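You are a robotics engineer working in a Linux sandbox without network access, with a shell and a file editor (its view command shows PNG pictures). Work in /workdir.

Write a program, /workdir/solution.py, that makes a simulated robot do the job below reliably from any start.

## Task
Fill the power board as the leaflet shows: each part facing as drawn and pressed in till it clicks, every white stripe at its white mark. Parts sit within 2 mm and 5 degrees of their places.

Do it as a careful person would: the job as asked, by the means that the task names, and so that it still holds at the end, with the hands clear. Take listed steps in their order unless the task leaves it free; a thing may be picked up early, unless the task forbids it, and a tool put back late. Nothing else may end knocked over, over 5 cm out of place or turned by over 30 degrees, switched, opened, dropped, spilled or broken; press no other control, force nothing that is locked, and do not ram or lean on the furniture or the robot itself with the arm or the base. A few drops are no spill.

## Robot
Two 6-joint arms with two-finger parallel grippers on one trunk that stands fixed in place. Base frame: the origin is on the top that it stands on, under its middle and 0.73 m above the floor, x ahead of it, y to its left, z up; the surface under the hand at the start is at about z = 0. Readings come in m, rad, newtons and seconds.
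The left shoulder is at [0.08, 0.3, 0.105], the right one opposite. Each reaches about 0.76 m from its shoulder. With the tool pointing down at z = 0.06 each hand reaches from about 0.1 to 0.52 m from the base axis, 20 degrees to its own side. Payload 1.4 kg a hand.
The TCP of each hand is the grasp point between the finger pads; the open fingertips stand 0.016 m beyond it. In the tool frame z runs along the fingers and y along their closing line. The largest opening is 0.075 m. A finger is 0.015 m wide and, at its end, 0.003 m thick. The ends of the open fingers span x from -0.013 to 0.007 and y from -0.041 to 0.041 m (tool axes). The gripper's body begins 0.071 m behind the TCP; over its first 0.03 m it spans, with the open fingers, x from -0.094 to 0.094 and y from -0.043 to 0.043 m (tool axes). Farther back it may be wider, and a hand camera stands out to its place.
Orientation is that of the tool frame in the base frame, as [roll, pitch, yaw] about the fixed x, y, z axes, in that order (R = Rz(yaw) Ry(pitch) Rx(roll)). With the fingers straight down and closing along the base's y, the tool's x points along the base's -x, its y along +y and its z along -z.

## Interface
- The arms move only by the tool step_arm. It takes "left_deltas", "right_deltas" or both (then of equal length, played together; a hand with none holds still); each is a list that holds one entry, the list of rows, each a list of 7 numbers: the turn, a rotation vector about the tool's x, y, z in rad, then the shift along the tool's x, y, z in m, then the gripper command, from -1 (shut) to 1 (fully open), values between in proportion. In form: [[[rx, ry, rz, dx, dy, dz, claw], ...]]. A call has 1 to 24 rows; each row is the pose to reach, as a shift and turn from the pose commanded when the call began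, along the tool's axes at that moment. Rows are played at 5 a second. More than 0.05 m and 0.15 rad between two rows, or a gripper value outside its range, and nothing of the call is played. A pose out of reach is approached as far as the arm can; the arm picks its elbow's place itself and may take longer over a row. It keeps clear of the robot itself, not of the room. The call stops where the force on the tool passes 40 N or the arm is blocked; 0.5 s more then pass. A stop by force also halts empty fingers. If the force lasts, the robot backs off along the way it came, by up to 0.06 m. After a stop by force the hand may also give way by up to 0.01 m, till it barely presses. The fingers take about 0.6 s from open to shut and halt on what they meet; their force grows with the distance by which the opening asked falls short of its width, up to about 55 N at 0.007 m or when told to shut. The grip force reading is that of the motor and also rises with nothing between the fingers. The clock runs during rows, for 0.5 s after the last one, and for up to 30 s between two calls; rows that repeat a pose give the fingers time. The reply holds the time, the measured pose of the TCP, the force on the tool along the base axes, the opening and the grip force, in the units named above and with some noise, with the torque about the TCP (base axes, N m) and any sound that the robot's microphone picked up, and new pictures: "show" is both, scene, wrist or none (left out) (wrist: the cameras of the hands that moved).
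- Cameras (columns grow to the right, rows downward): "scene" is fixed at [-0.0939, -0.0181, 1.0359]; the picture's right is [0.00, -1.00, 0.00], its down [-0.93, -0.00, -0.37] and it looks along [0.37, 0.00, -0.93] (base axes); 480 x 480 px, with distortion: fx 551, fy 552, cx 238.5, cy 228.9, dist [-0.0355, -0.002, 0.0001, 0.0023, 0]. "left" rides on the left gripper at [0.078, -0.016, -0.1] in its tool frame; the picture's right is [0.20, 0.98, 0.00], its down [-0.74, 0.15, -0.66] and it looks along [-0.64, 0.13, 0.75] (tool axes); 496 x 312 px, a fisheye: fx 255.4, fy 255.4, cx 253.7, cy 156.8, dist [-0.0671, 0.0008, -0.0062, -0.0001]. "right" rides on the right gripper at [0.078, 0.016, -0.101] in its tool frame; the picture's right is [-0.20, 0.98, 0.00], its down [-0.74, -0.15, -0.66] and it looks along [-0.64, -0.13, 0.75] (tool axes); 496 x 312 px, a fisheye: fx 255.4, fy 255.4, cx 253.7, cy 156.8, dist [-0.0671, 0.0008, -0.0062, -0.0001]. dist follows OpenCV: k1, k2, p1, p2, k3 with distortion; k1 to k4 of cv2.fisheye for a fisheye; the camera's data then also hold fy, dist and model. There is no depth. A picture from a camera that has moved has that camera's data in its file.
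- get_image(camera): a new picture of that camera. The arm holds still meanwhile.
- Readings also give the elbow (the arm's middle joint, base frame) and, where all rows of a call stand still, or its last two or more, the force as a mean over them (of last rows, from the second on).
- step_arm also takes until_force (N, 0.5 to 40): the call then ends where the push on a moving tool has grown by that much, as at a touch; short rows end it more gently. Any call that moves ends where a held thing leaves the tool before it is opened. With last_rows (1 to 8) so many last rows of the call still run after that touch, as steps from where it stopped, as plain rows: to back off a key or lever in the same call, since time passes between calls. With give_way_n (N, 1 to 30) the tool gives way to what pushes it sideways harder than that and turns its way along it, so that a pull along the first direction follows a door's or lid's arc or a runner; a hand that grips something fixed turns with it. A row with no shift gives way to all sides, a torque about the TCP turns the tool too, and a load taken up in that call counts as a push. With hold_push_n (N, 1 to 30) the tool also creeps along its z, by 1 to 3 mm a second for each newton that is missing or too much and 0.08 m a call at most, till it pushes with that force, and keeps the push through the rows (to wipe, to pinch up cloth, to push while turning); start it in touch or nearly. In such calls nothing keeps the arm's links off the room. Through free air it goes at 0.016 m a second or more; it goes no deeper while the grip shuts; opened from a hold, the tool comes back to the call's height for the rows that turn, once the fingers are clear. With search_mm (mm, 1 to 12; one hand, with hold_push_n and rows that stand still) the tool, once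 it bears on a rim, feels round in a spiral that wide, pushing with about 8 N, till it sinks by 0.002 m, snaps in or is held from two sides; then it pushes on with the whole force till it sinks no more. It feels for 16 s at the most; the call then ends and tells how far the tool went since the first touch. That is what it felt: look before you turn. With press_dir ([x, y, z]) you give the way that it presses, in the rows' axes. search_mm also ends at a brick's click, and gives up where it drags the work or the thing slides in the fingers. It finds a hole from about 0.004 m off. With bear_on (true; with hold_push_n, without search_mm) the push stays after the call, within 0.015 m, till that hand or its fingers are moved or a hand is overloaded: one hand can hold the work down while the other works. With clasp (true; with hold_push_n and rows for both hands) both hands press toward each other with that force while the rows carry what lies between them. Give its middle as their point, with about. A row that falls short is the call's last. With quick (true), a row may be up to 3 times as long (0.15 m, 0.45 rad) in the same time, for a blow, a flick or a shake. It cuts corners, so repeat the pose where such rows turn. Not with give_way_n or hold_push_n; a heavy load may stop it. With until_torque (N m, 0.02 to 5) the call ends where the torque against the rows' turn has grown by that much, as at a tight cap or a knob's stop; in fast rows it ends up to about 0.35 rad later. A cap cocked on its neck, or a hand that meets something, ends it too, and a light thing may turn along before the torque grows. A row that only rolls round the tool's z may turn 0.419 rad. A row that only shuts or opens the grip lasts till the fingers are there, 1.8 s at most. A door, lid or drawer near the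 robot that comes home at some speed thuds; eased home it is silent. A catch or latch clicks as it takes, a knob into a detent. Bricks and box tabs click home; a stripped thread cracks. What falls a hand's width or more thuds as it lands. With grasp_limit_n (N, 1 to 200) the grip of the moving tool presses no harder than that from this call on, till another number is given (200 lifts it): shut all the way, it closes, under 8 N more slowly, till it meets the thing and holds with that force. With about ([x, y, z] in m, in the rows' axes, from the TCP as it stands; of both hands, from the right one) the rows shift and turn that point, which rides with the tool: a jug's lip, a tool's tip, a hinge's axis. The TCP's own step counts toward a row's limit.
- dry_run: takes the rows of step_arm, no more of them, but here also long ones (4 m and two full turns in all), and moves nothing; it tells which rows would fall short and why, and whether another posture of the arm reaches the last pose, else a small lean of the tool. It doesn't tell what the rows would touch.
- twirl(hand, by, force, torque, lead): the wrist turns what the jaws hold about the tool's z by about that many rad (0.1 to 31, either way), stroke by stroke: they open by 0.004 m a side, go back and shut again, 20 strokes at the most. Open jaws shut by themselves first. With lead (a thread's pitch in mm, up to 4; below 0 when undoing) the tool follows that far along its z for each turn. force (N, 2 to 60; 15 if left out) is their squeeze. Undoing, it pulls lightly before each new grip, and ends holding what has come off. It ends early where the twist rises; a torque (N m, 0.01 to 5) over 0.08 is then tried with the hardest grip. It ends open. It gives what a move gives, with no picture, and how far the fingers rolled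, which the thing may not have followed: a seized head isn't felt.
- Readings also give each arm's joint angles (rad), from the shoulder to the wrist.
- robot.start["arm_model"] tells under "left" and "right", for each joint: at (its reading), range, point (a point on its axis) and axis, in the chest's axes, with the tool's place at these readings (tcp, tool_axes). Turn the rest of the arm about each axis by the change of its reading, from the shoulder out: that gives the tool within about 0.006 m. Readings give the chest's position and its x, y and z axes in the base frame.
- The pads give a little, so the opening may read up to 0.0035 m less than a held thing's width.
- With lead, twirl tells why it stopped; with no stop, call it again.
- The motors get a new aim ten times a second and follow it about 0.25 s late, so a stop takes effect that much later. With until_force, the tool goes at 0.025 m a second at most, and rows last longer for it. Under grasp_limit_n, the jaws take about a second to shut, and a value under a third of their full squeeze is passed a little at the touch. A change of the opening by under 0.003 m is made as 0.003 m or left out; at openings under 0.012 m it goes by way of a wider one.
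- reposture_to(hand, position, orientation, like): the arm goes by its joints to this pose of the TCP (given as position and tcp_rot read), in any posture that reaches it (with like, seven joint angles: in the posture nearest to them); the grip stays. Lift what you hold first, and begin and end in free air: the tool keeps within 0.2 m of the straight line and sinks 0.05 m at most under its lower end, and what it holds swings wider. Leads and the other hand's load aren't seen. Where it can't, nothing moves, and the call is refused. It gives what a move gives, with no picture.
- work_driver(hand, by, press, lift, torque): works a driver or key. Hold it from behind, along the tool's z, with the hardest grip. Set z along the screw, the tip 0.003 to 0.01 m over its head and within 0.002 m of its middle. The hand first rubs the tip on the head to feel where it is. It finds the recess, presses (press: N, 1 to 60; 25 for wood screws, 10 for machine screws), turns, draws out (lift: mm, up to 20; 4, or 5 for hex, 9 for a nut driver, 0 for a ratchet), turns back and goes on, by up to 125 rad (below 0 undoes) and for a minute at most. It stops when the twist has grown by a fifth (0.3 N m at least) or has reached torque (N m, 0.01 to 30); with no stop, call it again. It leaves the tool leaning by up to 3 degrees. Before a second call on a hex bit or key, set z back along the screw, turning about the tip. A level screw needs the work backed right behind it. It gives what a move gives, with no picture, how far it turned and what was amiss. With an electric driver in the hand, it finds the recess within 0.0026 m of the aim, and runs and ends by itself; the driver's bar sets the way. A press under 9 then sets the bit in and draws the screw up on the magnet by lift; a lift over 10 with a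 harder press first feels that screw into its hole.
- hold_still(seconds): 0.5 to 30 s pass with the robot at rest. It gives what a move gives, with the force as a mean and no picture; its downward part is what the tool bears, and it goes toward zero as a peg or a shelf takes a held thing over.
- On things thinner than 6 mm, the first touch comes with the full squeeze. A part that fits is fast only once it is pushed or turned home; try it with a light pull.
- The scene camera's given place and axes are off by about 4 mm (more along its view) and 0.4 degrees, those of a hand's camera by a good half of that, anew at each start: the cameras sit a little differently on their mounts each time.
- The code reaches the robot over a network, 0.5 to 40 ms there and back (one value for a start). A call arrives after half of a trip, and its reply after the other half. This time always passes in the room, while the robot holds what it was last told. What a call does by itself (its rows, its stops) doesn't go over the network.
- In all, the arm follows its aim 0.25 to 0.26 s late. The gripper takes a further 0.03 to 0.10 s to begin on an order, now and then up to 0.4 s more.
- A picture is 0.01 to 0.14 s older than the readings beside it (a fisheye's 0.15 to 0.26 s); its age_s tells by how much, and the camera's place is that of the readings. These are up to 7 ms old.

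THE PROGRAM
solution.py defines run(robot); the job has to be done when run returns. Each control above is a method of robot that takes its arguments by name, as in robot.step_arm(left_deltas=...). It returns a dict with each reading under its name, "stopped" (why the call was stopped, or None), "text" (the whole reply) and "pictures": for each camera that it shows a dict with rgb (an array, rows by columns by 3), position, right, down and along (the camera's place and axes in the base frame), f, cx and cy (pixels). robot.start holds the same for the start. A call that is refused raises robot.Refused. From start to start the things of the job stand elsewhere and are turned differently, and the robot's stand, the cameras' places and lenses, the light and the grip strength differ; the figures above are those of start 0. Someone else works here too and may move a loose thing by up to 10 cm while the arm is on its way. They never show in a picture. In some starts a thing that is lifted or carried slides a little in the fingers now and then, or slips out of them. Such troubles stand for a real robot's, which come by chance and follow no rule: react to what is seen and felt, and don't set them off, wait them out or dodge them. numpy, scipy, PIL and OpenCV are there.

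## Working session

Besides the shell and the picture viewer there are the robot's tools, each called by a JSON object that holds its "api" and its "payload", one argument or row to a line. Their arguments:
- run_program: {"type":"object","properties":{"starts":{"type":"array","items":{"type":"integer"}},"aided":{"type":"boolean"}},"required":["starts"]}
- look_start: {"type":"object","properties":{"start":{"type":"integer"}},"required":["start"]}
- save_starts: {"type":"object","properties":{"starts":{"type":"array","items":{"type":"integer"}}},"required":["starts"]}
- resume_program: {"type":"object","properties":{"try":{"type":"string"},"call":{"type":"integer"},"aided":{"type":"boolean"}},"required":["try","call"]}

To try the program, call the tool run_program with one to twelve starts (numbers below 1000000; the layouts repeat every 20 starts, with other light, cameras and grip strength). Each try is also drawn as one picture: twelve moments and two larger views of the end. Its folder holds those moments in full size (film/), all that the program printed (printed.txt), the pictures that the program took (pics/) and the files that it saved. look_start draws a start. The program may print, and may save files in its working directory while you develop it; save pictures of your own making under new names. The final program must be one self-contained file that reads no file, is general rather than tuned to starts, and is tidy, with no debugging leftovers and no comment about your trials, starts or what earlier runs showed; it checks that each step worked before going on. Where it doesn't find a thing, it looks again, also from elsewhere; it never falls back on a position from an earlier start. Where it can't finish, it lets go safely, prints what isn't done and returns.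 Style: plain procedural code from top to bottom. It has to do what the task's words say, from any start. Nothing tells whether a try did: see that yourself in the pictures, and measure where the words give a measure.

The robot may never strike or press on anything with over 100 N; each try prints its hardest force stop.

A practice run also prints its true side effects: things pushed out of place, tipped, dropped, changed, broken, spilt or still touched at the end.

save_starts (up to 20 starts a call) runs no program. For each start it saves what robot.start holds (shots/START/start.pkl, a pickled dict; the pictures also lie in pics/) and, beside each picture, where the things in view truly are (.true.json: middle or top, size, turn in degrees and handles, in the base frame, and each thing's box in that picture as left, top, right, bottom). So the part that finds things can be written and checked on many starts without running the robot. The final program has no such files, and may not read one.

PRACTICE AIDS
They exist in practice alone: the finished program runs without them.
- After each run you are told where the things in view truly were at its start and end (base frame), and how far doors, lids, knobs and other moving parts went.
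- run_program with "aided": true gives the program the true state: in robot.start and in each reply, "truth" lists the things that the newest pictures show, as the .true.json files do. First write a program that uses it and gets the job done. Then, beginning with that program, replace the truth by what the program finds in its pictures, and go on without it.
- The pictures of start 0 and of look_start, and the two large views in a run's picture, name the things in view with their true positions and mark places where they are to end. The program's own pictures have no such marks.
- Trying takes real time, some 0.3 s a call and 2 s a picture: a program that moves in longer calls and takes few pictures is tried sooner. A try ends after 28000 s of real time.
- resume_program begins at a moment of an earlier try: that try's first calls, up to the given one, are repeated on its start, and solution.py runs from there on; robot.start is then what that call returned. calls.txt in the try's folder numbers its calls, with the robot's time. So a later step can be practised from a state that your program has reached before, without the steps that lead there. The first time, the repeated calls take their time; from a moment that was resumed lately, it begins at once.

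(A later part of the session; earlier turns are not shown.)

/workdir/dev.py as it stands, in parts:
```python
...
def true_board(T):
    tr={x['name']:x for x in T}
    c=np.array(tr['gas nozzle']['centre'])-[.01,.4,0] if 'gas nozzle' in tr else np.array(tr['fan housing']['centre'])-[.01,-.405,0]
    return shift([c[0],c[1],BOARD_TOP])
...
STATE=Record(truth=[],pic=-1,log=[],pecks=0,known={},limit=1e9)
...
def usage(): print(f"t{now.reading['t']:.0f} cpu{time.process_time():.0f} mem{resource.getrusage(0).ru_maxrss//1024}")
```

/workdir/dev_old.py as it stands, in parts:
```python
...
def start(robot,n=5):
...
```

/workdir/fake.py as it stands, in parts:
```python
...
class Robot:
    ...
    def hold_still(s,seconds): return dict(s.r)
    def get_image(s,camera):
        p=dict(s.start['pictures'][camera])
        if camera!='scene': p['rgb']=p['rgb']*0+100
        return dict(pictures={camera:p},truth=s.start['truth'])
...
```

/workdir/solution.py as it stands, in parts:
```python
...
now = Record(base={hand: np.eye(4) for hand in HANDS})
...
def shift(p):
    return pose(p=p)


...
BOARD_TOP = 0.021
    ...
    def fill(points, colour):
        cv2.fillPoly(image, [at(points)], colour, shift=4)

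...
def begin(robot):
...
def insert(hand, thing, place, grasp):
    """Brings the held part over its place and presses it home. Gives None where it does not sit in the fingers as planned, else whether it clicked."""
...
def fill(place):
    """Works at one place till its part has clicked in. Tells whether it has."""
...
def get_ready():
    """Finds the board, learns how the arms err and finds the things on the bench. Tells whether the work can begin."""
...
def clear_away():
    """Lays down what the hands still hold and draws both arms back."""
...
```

View /workdir/runs/027_start118/film.png

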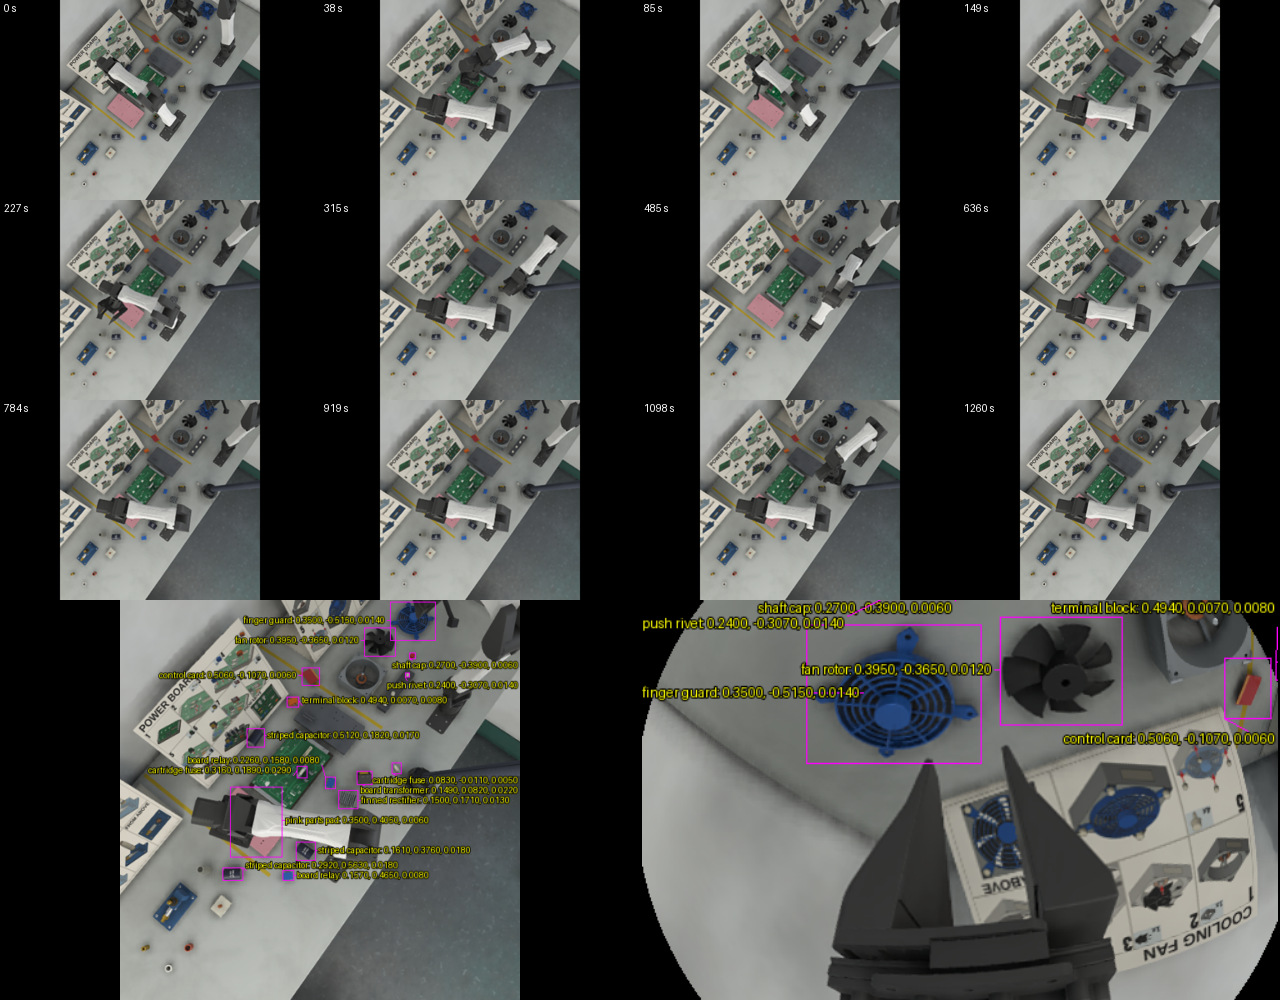

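```bash
cd /workdir; cat src/47_finding.py; cat runs/027_start118/pics/008_left.json | head -c 900; grep -c get_image runs/027_start118/calls.txt; awk '$4=="get_image"{printf "%s:%s ",$1,$2}' runs/027_start118/calls.txt
```

```text
# ---------------------------------------------------------------- finding the things

# What gives each thing away: its paints, their height over the ground (mm), and how much fine pattern counts. The most striking come first.
CUES = {"pink pad": (["pink"], 12, 0), "grey pad": (["slate"], 12, 0), "relay": (["blue"], 11, 0), "terminal block": (["orange"], 11, 0),
        "control card": (["red"], 10, 0), "choke": (["winding"], 11, 0.5), "capacitor": (["navy"], 22, 0),
        "transformer": (["yellow", "black"], 22, 0), "rectifier": (["metal"], 18, 1), "fuse": (["cream"], 7, 1)}

# While things are missing, the arms keep this high over the whole bench.
UNSEEN = block(np.eye(4), (50, -700, 0), (600, 700, 55))


def on_ground(spots):
    """The spots, set on the bench or on the pad or board that is there."""
    tops = [(board_pose(), (0.079, 0.121), BOARD_TOP)] + [(pose_of(t), t.model.high[:2], 0.012) for t in now.things if t.kind not in GRIPS]
    return np.c_[spots[:, :2], np.max([top * (abs(carry(inverse(P), spots)[:, :2]) < half).all(1) for P, half, top in tops], 0)]


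def sharpness(view, spots):
    """The pixels of the spots, and how well the picture shows each."""
    points = carry(inverse(view.camera), spots)
    pixels, seen = in_sight(view, points)
    return pixels, seen * np.minimum(0.25 / np.linalg.norm(points, axis=1), 1.3) ** 2


def hemmed_in(points):
    """From 0 to 1, how hard the points lie against a fixture, whose edges can look like a part."""
    return np.clip((0.007 - block_distances(np.insert(points + 0.003 * Z, 3, 0, -1), fixed_blocks()[1:])) / 0.004, 0, 1)


def hints(views, kind):
    """The spots at which the pictures agree most on a patch of this thing's paints, the likeliest first."""
    step, (paints, height, pattern), size = 0.004, CUES[kind], model_of(kind).size
    xs, ys = np.arange(0.02, 0.66, step), now.errors[1] + np.arange(-0.46, 0.46, step)
    spots = on_ground(np.stack(grid(xs, ys, [0]), -1)) * [1, 1, kind in GRIPS]
    sums = np.zeros((2, len(spots)))
    for view in views:
        pixels, weight = sharpness(view, spots + height * MM * Z)
        sums += [weight * sample(np.max([paint_fit(view, paint) for paint in paints], 0) + pattern * view.busy, pixels), weight]
    radii = np.array([0.17, 0.45] if kind in GRIPS else [0.25, 0.9]) * size / step
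    near, far = ((total - 0.1) / (weight + 0.1) for total, weight in (ndimage.gaussian_filter(sums.reshape(2, len(xs), -1), (0, r, r)) for r in radii))
    worth = (near - 0.5 * far).ravel() - 9 * (block_distances(np.c_[spots + height * MM * Z, np.zeros(len(spots))], all_blocks()) < -0.001)
    tops = np.flatnonzero((worth == ndimage.maximum_filter(worth.reshape(len(xs), -1), int(0.5 * size / step) + 1).ravel()) & (worth > 0))
    tops = tops[hemmed_in(spots[tops] + height * MM * Z) < 1] if len(tops) else tops
    return spots[tops[np.argsort(-worth[tops])]]


def resting_turns(kind):
    """The ways in which a thing can lie."""
    if kind == "fuse" or kind not in GRIPS:
        return np.eye(3)[None]
    if kind == "capacitor":
        return np.concatenate([turns(0, np.pi / 2) @ turns(2, np.arange(8) * np.pi / 4), turns(0, np.array([0, np.pi]))])
    tips = {"transformer": (-139, 139, -92, 92), "choke": (-95, 95)}.get(kind, (-90, 90))
    return np.concatenate([turns(1, np.radians([*tips, 0, 180])), turns(0, np.radians([90, -90]))])


def resting_poses(kind, spots):
    """A thing's poses for every rest and heading, with its middle over each of the spots. Pins sink into a pad."""
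    model, rests = model_of(kind), resting_turns(kind)
    r, heading, s = grid(np.arange(len(rests)), np.arange(12 if len(rests) == 1 else 24) * np.pi / 12, np.arange(len(spots)))
    body = model.corners[model.corners[:, 2] >= (0 if abs(spots[0, 2] - 0.012) < 0.001 else -1)] - model.middle
    R = turns(2, heading) @ rests[r]
    return pose(R, spots[s] - R @ model.middle - (rests[:, 2] @ body.T).min(1)[r, None] * Z)


def leaning_poses(kind, spot, blocks, count=30000):
    """Tilted poses near the spot in which a thing would stay at rest on the blocks there."""
    model, step, origin = model_of(kind), 0.003, spot * [1, 1, 0] - [0.09, 0.09, 0]
    cells = np.stack(grid(np.arange(61), np.arange(61), np.arange(0, 20, 0.5)), -1) * step
    ground = ((block_distances(np.insert(origin + cells, 3, 0, -1), blocks) < 0.0007) * cells[:, 2]).reshape(61, 61, -1).max(-1)
    R, middles = Rotation.random(count, random_state=now.chance).as_matrix(), spot + now.chance.uniform(-0.4, 0.4, (count, 3)) * model.size
    skeleton = np.r_[model.edge[::len(model.edge) // 40], model.corners[np.unique((model.corners @ SIGHT_LINES.T).argmax(0))]]
    arms = (skeleton - model.middle) @ np.swapaxes(R, 1, 2)
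    under = ground[tuple(np.moveaxis(((arms + middles[:, None] - origin)[..., :2] / step + 0.5).astype(int), -1, 0))]
    middles[:, 2] = (under - arms[..., 2]).max(1)
    touching = arms[..., 2] + middles[:, 2:] - under < 0.003
    spans = [np.where(touching, arms @ way, -1).max(1) for way in turns(2, np.arange(8) * np.pi / 4)[:, 0]]
    steady = (np.min(spans, 0) > -0.002) & (np.where(touching, under, 0).max(1) > np.where(touching, under, 1).min(1) + 0.004)
    return pose(R, middles - R @ model.middle)[steady & (np.where(touching, under, 1).min(1) < 0.03) & (abs(R[:, 2, 1]) < (0.6 if kind == "fuse" else 1))][:4000]


def usual_rest(kind, P):
    """A little more likeness for poses in which a thing lies on its broad side."""
    return 0.07 * (abs(P[..., 2, 2]) < 0.5 if kind == "capacitor" else abs(P[..., 2, 0]) > 0.55)


def sunken(model, P):
    """By how much more than 3 mm a thing at each of the poses would reach into the bench, or 6 mm into a fixture."""
    body = np.insert(carry(P, model.corners[model.corners[:, 2] >= 0]), 3, 0, -1)
    return np.maximum(-0.003 - body[..., 2], np.clip(-0.006 - block_distances(body, fixed_blocks()[1:]), 0, 0.008)).max(-1)


def most_promising(views, kind, poses, count):
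    """Those of the poses that the pictures show best, each turned unlike the others."""
    scores = np.concatenate([joint_likeness(views, model_of(kind), some, 4) for some in np.array_split(poses, len(poses) // 1000 + 1)]) + usual_rest(kind, poses)
    for _ in range(count):
        P = poses[scores.argmax()]
        scores[np.einsum("nij,ij->n", poses[:, :3, :3], P[:3, :3]) > 2.7] -= 0.3
        yield P


def refined(views, kind, starts, angles, shifts, rounds, toll=0, per_tilt=0):
    """The likeness, less the tolls, and the pose that each of the starts leads to; the best first."""
    model, found = model_of(kind), []
    for start in starts:
        P = best_near(views, model, start, spread_about(model, start, angles, shifts), rounds, 20 * rounds)
        tolls = toll + per_tilt * np.linalg.norm(P[2, :3] - start[2, :3]) + 40 * sunken(model, P) + 0.3 * hemmed_in(carry(P, model.middle[None]))[0]
        found.append((joint_likeness(views, model, P[None])[0] + usual_rest(kind, P) - tolls, P))
    return sorted(found, key=lambda pair: -pair[0])


def locate(views, kind, spot, thing=None):
    """The likeness and the pose of a thing that lies near the spot. A known thing is sought more thoroughly, also leaning on its neighbours."""
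    step = max(0.12 * model_of(kind).size, 0.005) if kind in GRIPS else 0.015
    steps = np.arange(-3, 4) * 0.75 * step if thing else np.arange(-2, 3) * step if kind not in GRIPS or kind == "control card" else np.arange(-1, 2) * step
    starts = list(most_promising(views, kind, resting_poses(kind, spot + np.stack(grid(steps, steps, [0]), -1)), 16 if thing else 5))
    found = refined(views, kind, starts + ([pose_of(thing)] if thing else []), (0.003, 0.003, 0.12), (0.6 * step, 0.6 * step, 0.001), 4)
    found += refined(views, kind, [P for _, P in found[:3 * (kind in GRIPS)]], (0.15, 0.15, 0.08), 0.003, 5, 0.02, 0.35)
    if kind == "rectifier":
        found += refined(views, kind, [found[0][1] @ shift(fins * 0.00605 * Y) for fins in (-1, 0, 1)], (0.003, 0.003, 0.03), 0.001, 3)
    if thing and len(leaning := leaning_poses(kind, spot, all_blocks(but=thing))):
        rough = refined(views, kind, most_promising(views, kind, leaning, 12), 0.25, 0.005, 6)
        found += refined(views, kind, [P for _, P in rough[:3]], 0.12, 0.003, 5, 0.12)
    return max(found, key=lambda pair: pair[0])


def best_views(views, kind, spot):
    """The few pictures that show the most of a thing at the spot."""
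    around = spot + CUES[kind][1] * MM * Z + np.stack(grid((-1, 0, 1), (-1, 0, 1), [0]), -1) * 0.25 * model_of(kind).size
    worth = np.array([sharpness(view, around)[1].mean() for view in views])
    return [views[k] for k in np.argsort(-worth)[:4] if worth[k] >= 0.25 * worth.max()]


def missing(kind):
    return max(sum(name == kind for name, _ in PLACES), 1) - sum(thing.kind == kind for thing in now.things)


def settle_on(thing, views, P):
    """Gives a loose thing the pose P, or that flip of it which its markings speak for. Parts mostly lie front down."""
    poses = P @ flips_of(thing.kind)
    thing.odds = 2.0 * (poses[:, 2, 0] > 0.3) * (thing.kind != "capacitor") - 2000 * sunken(thing.model, poses)
    thing.pose = inverse(board_pose()) @ best_flip(views, thing, P)[1]


def refute(thing):
    """Notes that what was taken for a thing has not proved to be one."""
    now.phantoms.append((thing.kind, middle_of(thing)))
    lose(thing)


def times_refuted(kind, spot):
    return sum(name == kind and np.linalg.norm((where - spot)[:2]) < 0.025 for name, where in now.phantoms)


def find_things(views):
    """Adds to the known things those that are missing and show in the pictures."""
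    for view in views:
        view.depth = depth_image(view, view.balls, fixed_blocks()[1:] + blocks_in(view))
    for kind in filter(missing, CUES):
        found = []
        for rank, spot in enumerate(hints(views, kind)[:missing(kind) + (6 if kind == "fuse" else 1 + bool(now.phantoms))]):
            seen = best_views(views, kind, spot)
            score, P = locate(seen, kind, spot)
            found.append((score - 0.03 * max(rank + 1 - missing(kind), 0), P, seen, times_refuted(kind, spot)))
        for score, P, seen, _ in sorted(found, key=lambda candidate: 0.2 * candidate[3] - candidate[0]):
            thing, taken = new_thing(kind, P), [b for other in now.things if other.kind in GRIPS for b in thing_blocks(other, pose_of(other))]
            if missing(kind) and score > 0.35 and block_distances(np.r_[middle_of(thing), 0.003][None], taken)[0] > 0:
                settle_on(thing, seen, P)
                now.things.append(thing)
                for view in views:
                    view.depth = np.minimum(view.depth, depth_image(view, view.balls[:0], thing_blocks(thing, pose_of(thing))))
        for view in views:
            view.fits.clear()


def search(most, around=(), wide=0.37):
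    """Takes that many pictures of the bench, chiefly round the given points, and finds the missing things in them."""
    now.unseen, spots = [UNSEEN], bench_spots(wide)
    needs = sum(np.exp(-((spots - point) ** 2).sum(1) / 0.1 ** 2) for point in around) if len(around) else np.ones(len(spots))
    for hand in HANDS:
        park(hand)
    views = [look("scene"), *sweep(spots, needs, most)]
    now.unseen = []
    find_things(views)


def examine(thing):
    """Looks at a loose thing from two sides and fits it anew, or notes that it is not there."""
    spot, earlier, views, score = middle_of(thing), [], [], 0
    for hand in [HANDS[int(spot[1] < 0)]] * 4 + [HANDS[int(spot[1] >= 0)]] * 2:
        G = vantage(hand, spot[None], np.ones(1), earlier, 0.14)[0] if len(views) < 2 else None
        if G is not None and reach(hand, G):
            earlier.append(true_joints(hand))
            view = look(hand)
            view.depth = depth_image(view, view.balls, fixed_blocks()[1:] + blocks_in(view, thing))
            views += [view] * int(likeness(view, thing.model, pose_of(thing)[None])[1][0] > 0.6)
    if views:
        score, P = locate(views, thing.kind, on_ground(spot[None])[0], thing)
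    if score > max(0.45 - 0.05 * times_refuted(thing.kind, spot), 0.3):
        thing.clearness = score
        settle_on(thing, views, P)
    else:
        refute(thing)
{"position": [0.2675, 0.2141, 0.2502], "right": [0.6122, -0.6266, 0.4823], "down": [-0.7304, -0.6817, 0.0415], "along": [0.3028, -0.3776, -0.875], "f": 255.4, "cx": 253.7, "cy": 156.8, "fy": 255.4, "dist": [-0.0671, 0.0008, -0.0062, -0.0001], "model": "fisheye", "age_s": 0.18}177
5:4.9 8:9.3 11:13.5 13:16.6 16:21.3 18:23.4 22:30.4 25:35.4 27:38.2 29:40.9 31:43.6 33:46.8 35:50.4 38:55.9 42:62.3 46:69.0 50:75.7 54:82.6 56:84.9 59:90.4 61:93.5 64:98.8 67:104.3 70:109.7 72:132.6 75:137.2 77:141.3 79:144.4 83:153.3 85:156.5 88:161.4 92:167.6 96:175.0 100:181.4 104:188.3 107:193.0 111:199.2 113:202.3 116:206.8 118:210.3 120:214.2 122:220.1 124:223.2 128:230.9 133:236.5 139:244.7 141:247.0 144:253.6 145:253.7 147:257.4 148:257.6 152:261.9 163:280.3 170:293.1 172:295.9 191:317.6 194:321.0 198:329.3 205:342.4 207:345.9 210:351.9 213:353.5 222:363.3 224:365.6 238:383.1 241:386.4 245:394.5 252:406.4 254:409.3 268:426.9 271:431.1 274:437.3 277:438.9 286:448.3 288:451.7 292:460.2 299:472.7 301:475.1 305:483.3 312:495.6 314:498.4 335:522.4 337:524.9 340:531.6 343:533.4 352:544.5 354:548.0 358:556.7 365:569.3 367:572.7 371:581.2 378:593.2 380:596.5 394:614.5 397:618.0 400:624.4 403:626.1 412:636.4 414:639.4 416:641.8 419:647.6 422:653.1 424:657.3 426:660.4 430:668.8 437:681.5 439:684.4 454:703.2 457:706.6 461:714.9 468:727.3 470:730.3 473:737.2 476:738.8 485:748.3 487:751.2 507:775.2 510:778.6 514:787.1 521:799.7 523:802.2 545:826.7 547:829.2 550:836.4 553:838.2 562:848.7 565:853.9 570:863.9 577:876.5 579:879.8 593:897.6 596:900.8 600:909.2 607:921.5 609:924.5 612:931.4 615:933.2 624:943.7 626:947.0 631:956.2 638:968.4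 640:971.1 655:990.7 658:993.8 677:1016.1 680:1019.4 684:1030.0 687:1032.6 696:1043.4 698:1046.7 701:1052.6 704:1058.5 706:1060.9 709:1068.2 711:1070.6 715:1079.5 722:1092.3 724:1095.5 744:1118.1 747:1121.7 751:1130.2 758:1142.3 760:1145.7 763:1151.5 766:1153.5 775:1163.7 777:1166.3 796:1188.8 799:1192.6 803:1201.5 810:1214.1 812:1216.7 816:1225.2 823:1237.6 825:1240.6 828:1247.8 831:1249.5 
```

```bash
cd /workdir; cat > sheet.py <<'EOF'
import sys,glob,cv2,numpy as np,os
run=sys.argv[1].replace('_','_start'); a,b=int(sys.argv[2]),int(sys.argv[3]); W=int(sys.argv[4]) if len(sys.argv)>4 else 4
fs=[f for f in sorted(glob.glob(f'runs/{run}/pics/*.png'),key=lambda f:int(os.path.basename(f).split('_')[0])) if a<=int(os.path.basename(f).split('_')[0])<=b]
w=1600//W; h=int(w*312/496); ims=[]
for f in fs:
    im=cv2.resize(cv2.imread(f),(w,h),interpolation=cv2.INTER_AREA); cv2.putText(im,os.path.basename(f)[:-4],(4,16),0,0.55,(0,255,255),2); ims.append(im)
while len(ims)%W: ims.append(np.zeros_like(ims[0]))
cv2.imwrite('v/a.png',np.vstack([np.hstack(ims[i:i+W]) for i in range(0,len(ims),W)]))
EOF
python sheet.py 027_118 163 305 4
```

```text
(no output)
```

View /workdir/v/a.png

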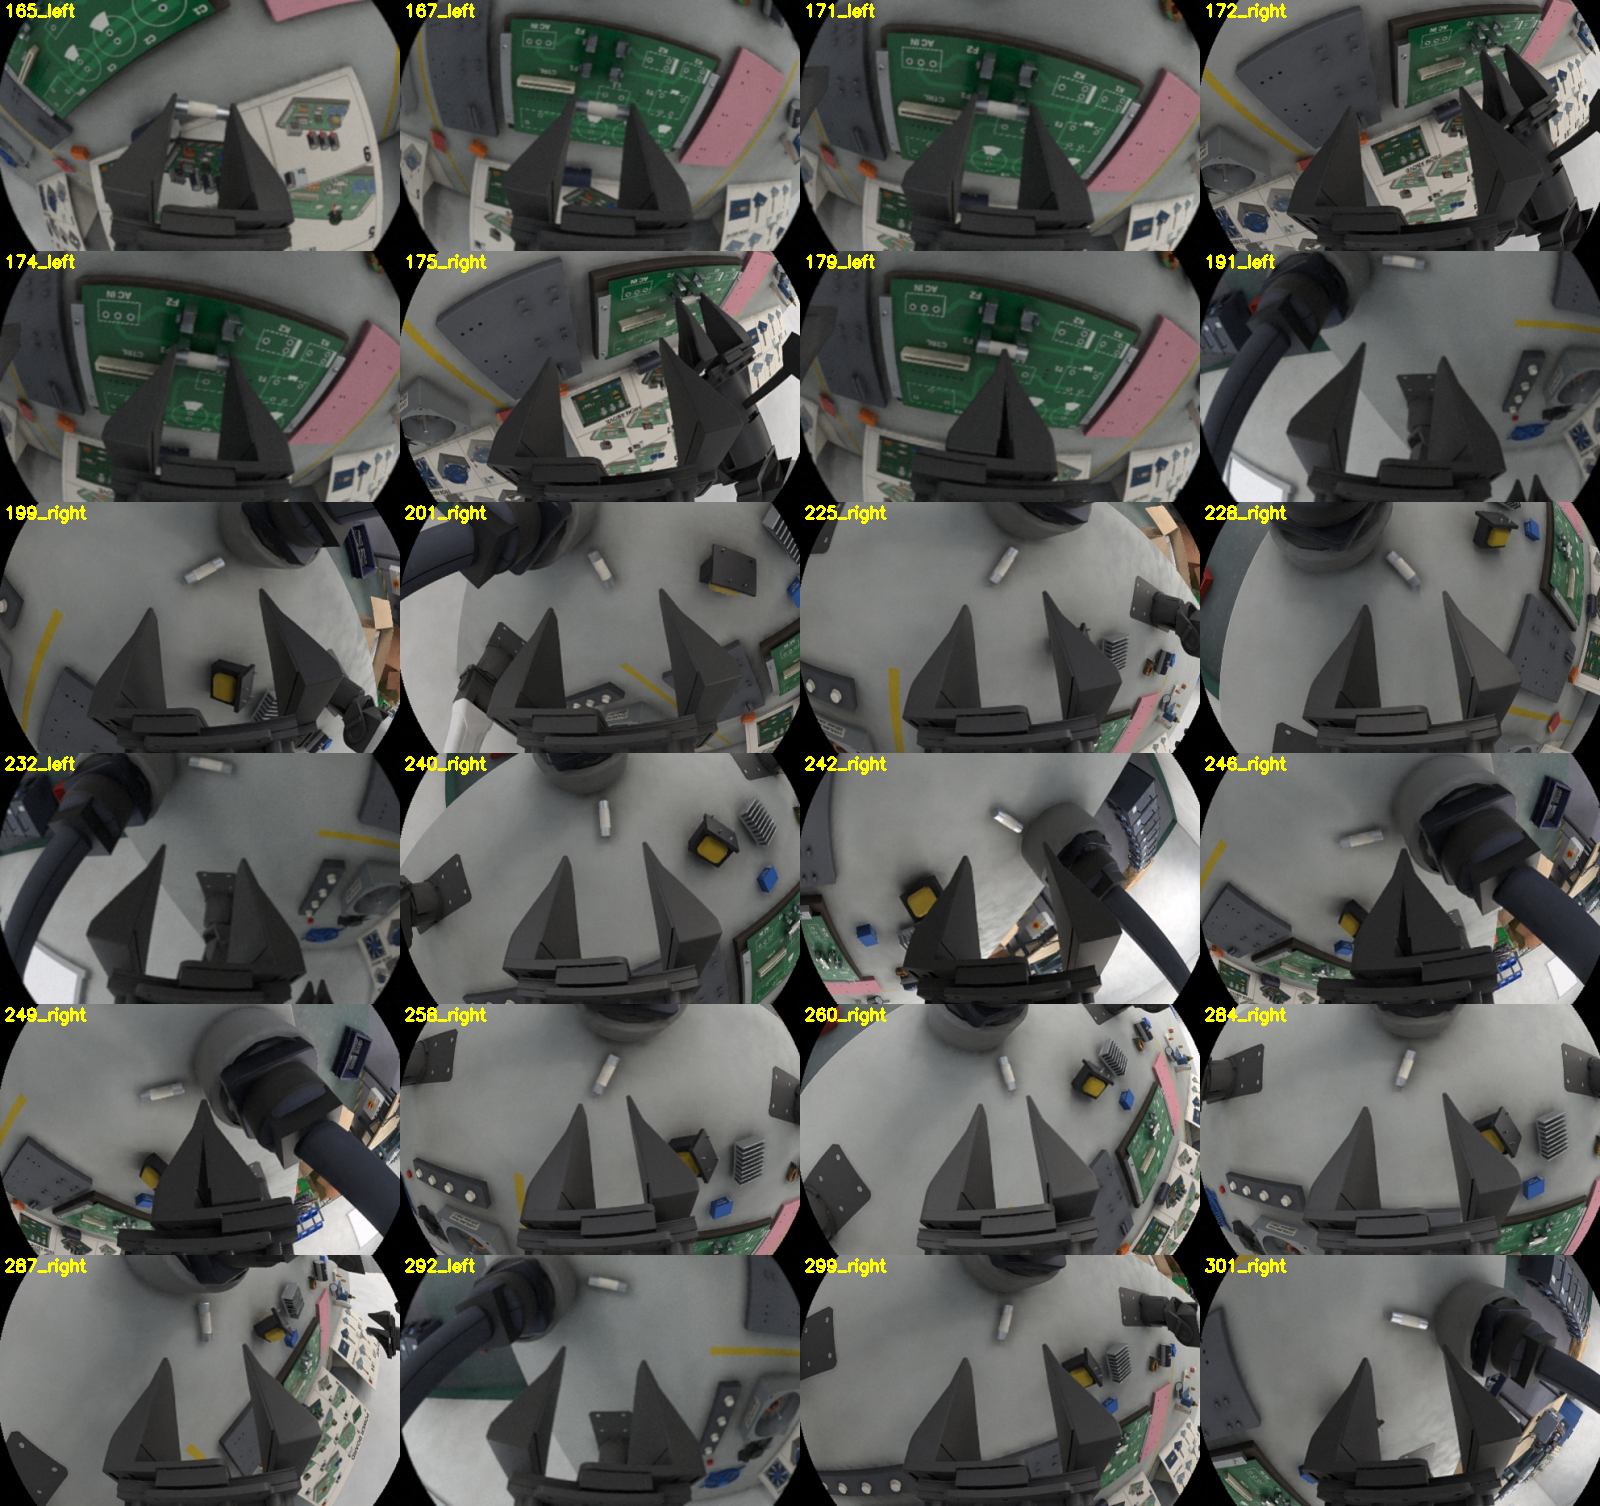

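```bash
cd /workdir; python sheet.py 027_118 72 162 5; cat > drv_short.py <<'EOF'
import sys; sys.path.insert(0,'/workdir')
from dev import *
def run(robot):
  try:
    begin(robot); STATE.B=true_board(robot.start['truth'])
    print(get_ready(),*STATE.log,now.reading['t'])
    STATE.limit=520
    for place in range(2):
        try: ok=fill(place)
        except Overtime: ok=False
    clear_away()
  except Exception: print(traceback.format_exc()[-900:])
  usage()
EOF
cp drv_short.py solution.py
```

```text
(no output)
```

View /workdir/v/a.png

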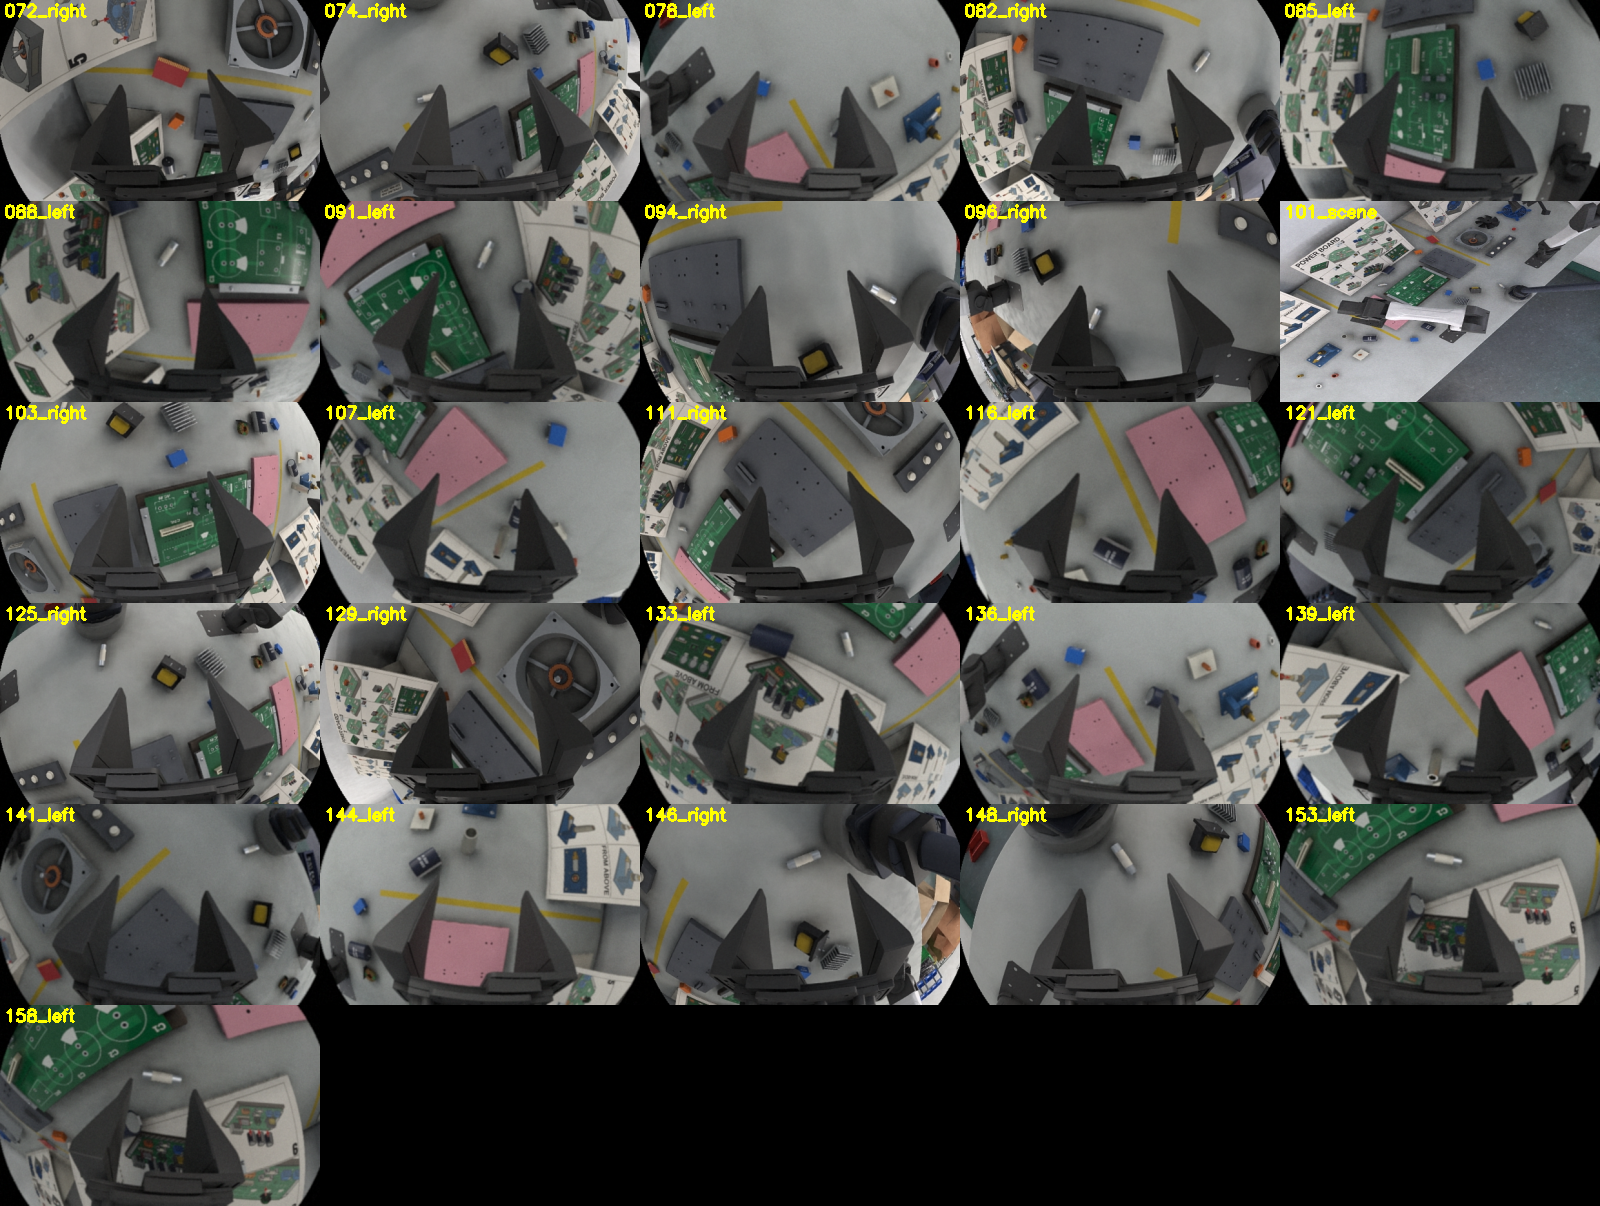

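{"api": "run_program", "payload": {
  "starts": [118],
  "aided": true
}}

```text
start 118: the program ran to its end; ended at 242 s after 147 calls; force stops 0; side effects: none; picture: runs/028_start118/film.png
truly, at the start (base frame, m): striped capacitor middle [0.292, 0.563, 0.018], turned 41.0 degrees; striped capacitor middle [0.161, 0.376, 0.018], turned 3.0 degrees; striped capacitor middle [0.512, 0.182, 0.017], turned -175.0 degrees; board relay middle [0.157, 0.465, 0.008], turned -136.0 degrees; board relay middle [0.226, 0.158, 0.008], turned -74.0 degrees; ring choke middle [0.174, 0.322, 0.008], turned 78.0 degrees; finned rectifier middle [0.15, 0.171, 0.013], turned 20.0 degrees; board transformer middle [0.149, 0.082, 0.022], turned 41.0 degrees; terminal block middle [0.494, 0.007, 0.008], turned 60.0 degrees; cartridge fuse middle [0.472, 0.273, 0.005], turned 48.0 degrees; cartridge fuse middle [0.177, -0.047, 0.005], turned 76.0 degrees; control card middle [0.506, -0.107, 0.006], turned 160.0 degrees; fan rotor middle [0.395, -0.365, 0.012], turned -90.0 degrees; fan housing middle [0.36, -0.205, 0.021], turned -90.0 degrees; pink parts pad middle [0.35, 0.405, 0.006], turned -90.0 degrees; push rivet middle [0.24, -0.307, 0.014], turned -90.0 degrees
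truly, at the end (base frame, m): striped capacitor middle [0.292, 0.563, 0.018], turned 41.0 degrees; striped capacitor middle [0.161, 0.376, 0.018], turned 3.0 degrees; striped capacitor middle [0.512, 0.182, 0.017], turned -175.0 degrees; board relay middle [0.157, 0.465, 0.008], turned -136.0 degrees; board relay middle [0.226, 0.158, 0.008], turned -74.0 degrees; ring choke middle [0.174, 0.322, 0.008], turned 78.0 degrees; finned rectifier middle [0.15, 0.171, 0.013], turned 20.0 degrees; board transformer middle [0.149, 0.082, 0.022], turned 41.0 degrees; terminal block middle [0.494, 0.007, 0.008], turned 60.0 degrees; cartridge fuse middle [0.316, 0.188, 0.029], turned 90.0 degrees; cartridge fuse middle [0.289, 0.188, 0.029], turned 90.0 degrees; control card middle [0.506, -0.107, 0.006], turned 160.0 degrees; shaft cap middle [0.27, -0.39, 0.006], turned -90.0 degrees; pink parts pad middle [0.35, 0.405, 0.006], turned -90.0 degrees; finger guard middle [0.35, -0.515, 0.014], turned -90.0 degrees; fan rotor middle [0.395, -0.365, 0.012], turned -90.0 degrees
True S12+14 104.7
0 fus E0.8 E0.9 Pl top 12N Il1 84s 
1 fus Pl top 12N Il1 49s 
t242 cpu38 mem501
```

```bash
cd /workdir; python - <<'EOF'
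import glob,os
fs=sorted([os.path.basename(f) for f in glob.glob('runs/027_start118/pics/*.png')],key=lambda f:int(f.split('_')[0]))[3:]
calls=[l.split() for l in open('runs/027_start118/calls.txt') if 'get_image' in l]
print(len(fs),len(calls))
print([(f[:-4],c[0]) for f,c in zip(fs,calls)][22:36])
EOF
cat > drv_resume.py <<'EOF'
import sys; sys.path.insert(0,'/workdir')
from dev import *
def refresh(robot):
    pics={}; truth=[]
    for c in('scene','left','right'):
        r=robot.get_image(camera=c); pics[c]=r['pictures'][c]; truth+=r.get('truth',[])
    s=robot.hold_still(seconds=0.5); s['pictures']=pics; s['truth']=truth; robot.start=s
def run(robot):
  try:
    refresh(robot); begin(robot); STATE.B=shift([0.35,0.2,BOARD_TOP])
    print(get_ready(),*STATE.log,now.reading['t'])
    STATE.limit=now.reading['t']+330
    for place in range(2):
        try: ok=fill(place)
        except Overtime: ok=False
    clear_away()
  except Exception: print(traceback.format_exc()[-900:])
  usage()
EOF
cp drv_resume.py solution.py
```

```text
177 177
[('082_right', '67'), ('085_left', '70'), ('088_left', '72'), ('091_left', '75'), ('094_right', '77'), ('096_right', '79'), ('101_scene', '83'), ('103_right', '85'), ('107_left', '88'), ('111_right', '92'), ('116_left', '96'), ('121_left', '100'), ('125_right', '104'), ('129_right', '107')]
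```

{"api": "resume_program", "payload": {
  "try": "027_start118",
  "call": 79,
  "aided": true
}}

```text
start 118: the program ran to its end; ended at 614 s after 310 calls; force stops 0; side effects: none; picture: runs/029_start118/film.png
truly, at the start (base frame, m): striped capacitor middle [0.292, 0.563, 0.018], turned 41.0 degrees; striped capacitor middle [0.161, 0.376, 0.018], turned 3.0 degrees; striped capacitor middle [0.512, 0.182, 0.017], turned -175.0 degrees; board relay middle [0.157, 0.465, 0.008], turned -136.0 degrees; board relay middle [0.226, 0.158, 0.008], turned -74.0 degrees; ring choke middle [0.174, 0.322, 0.008], turned 78.0 degrees; finned rectifier middle [0.15, 0.171, 0.013], turned 20.0 degrees; board transformer middle [0.149, 0.082, 0.022], turned 41.0 degrees; terminal block middle [0.494, 0.007, 0.008], turned 60.0 degrees; cartridge fuse middle [0.472, 0.273, 0.005], turned 48.0 degrees; cartridge fuse middle [0.177, -0.047, 0.005], turned 76.0 degrees; control card middle [0.506, -0.107, 0.006], turned 160.0 degrees; fan rotor middle [0.395, -0.365, 0.012], turned -90.0 degrees; fan housing middle [0.36, -0.205, 0.021], turned -90.0 degrees; pink parts pad middle [0.35, 0.405, 0.006], turned -90.0 degrees; push rivet middle [0.24, -0.307, 0.014], turned -90.0 degrees
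truly, at the end (base frame, m): striped capacitor middle [0.292, 0.563, 0.018], turned 41.0 degrees; striped capacitor middle [0.161, 0.376, 0.018], turned 3.0 degrees; striped capacitor middle [0.512, 0.182, 0.017], turned -175.0 degrees; board relay middle [0.157, 0.465, 0.008], turned -136.0 degrees; board relay middle [0.226, 0.158, 0.008], turned -74.0 degrees; finned rectifier middle [0.15, 0.171, 0.013], turned 20.0 degrees; board transformer middle [0.149, 0.082, 0.022], turned 41.0 degrees; terminal block middle [0.494, 0.007, 0.008], turned 60.0 degrees; cartridge fuse middle [0.316, 0.188, 0.029], turned 90.0 degrees; cartridge fuse middle [0.083, -0.011, 0.005], turned 160.0 degrees; control card middle [0.506, -0.107, 0.006], turned 160.0 degrees; shaft cap middle [0.27, -0.39, 0.006], turned -90.0 degrees; pink parts pad middle [0.35, 0.405, 0.006], turned -90.0 degrees; finger guard middle [0.35, -0.515, 0.014], turned -90.0 degrees; fan rotor middle [0.395, -0.365, 0.012], turned -90.0 degrees; push rivet middle [0.24, -0.307, 0.014], turned -90.0 degrees
True S12+14 269.6
0 fus E0.9 E0.9 Pl top 12N Il1 82s 
1 fus Pl! E0.8 Pr! E0.8 Pl! E0.8 Gr? E0.9 Pl! E0.9 Pr! E0.8 Pl! E0.9 Gr? E0.8 Pr! E0.9 Pl! E1.0 Pl! 259s FAILED
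t614 cpu60 mem469
```

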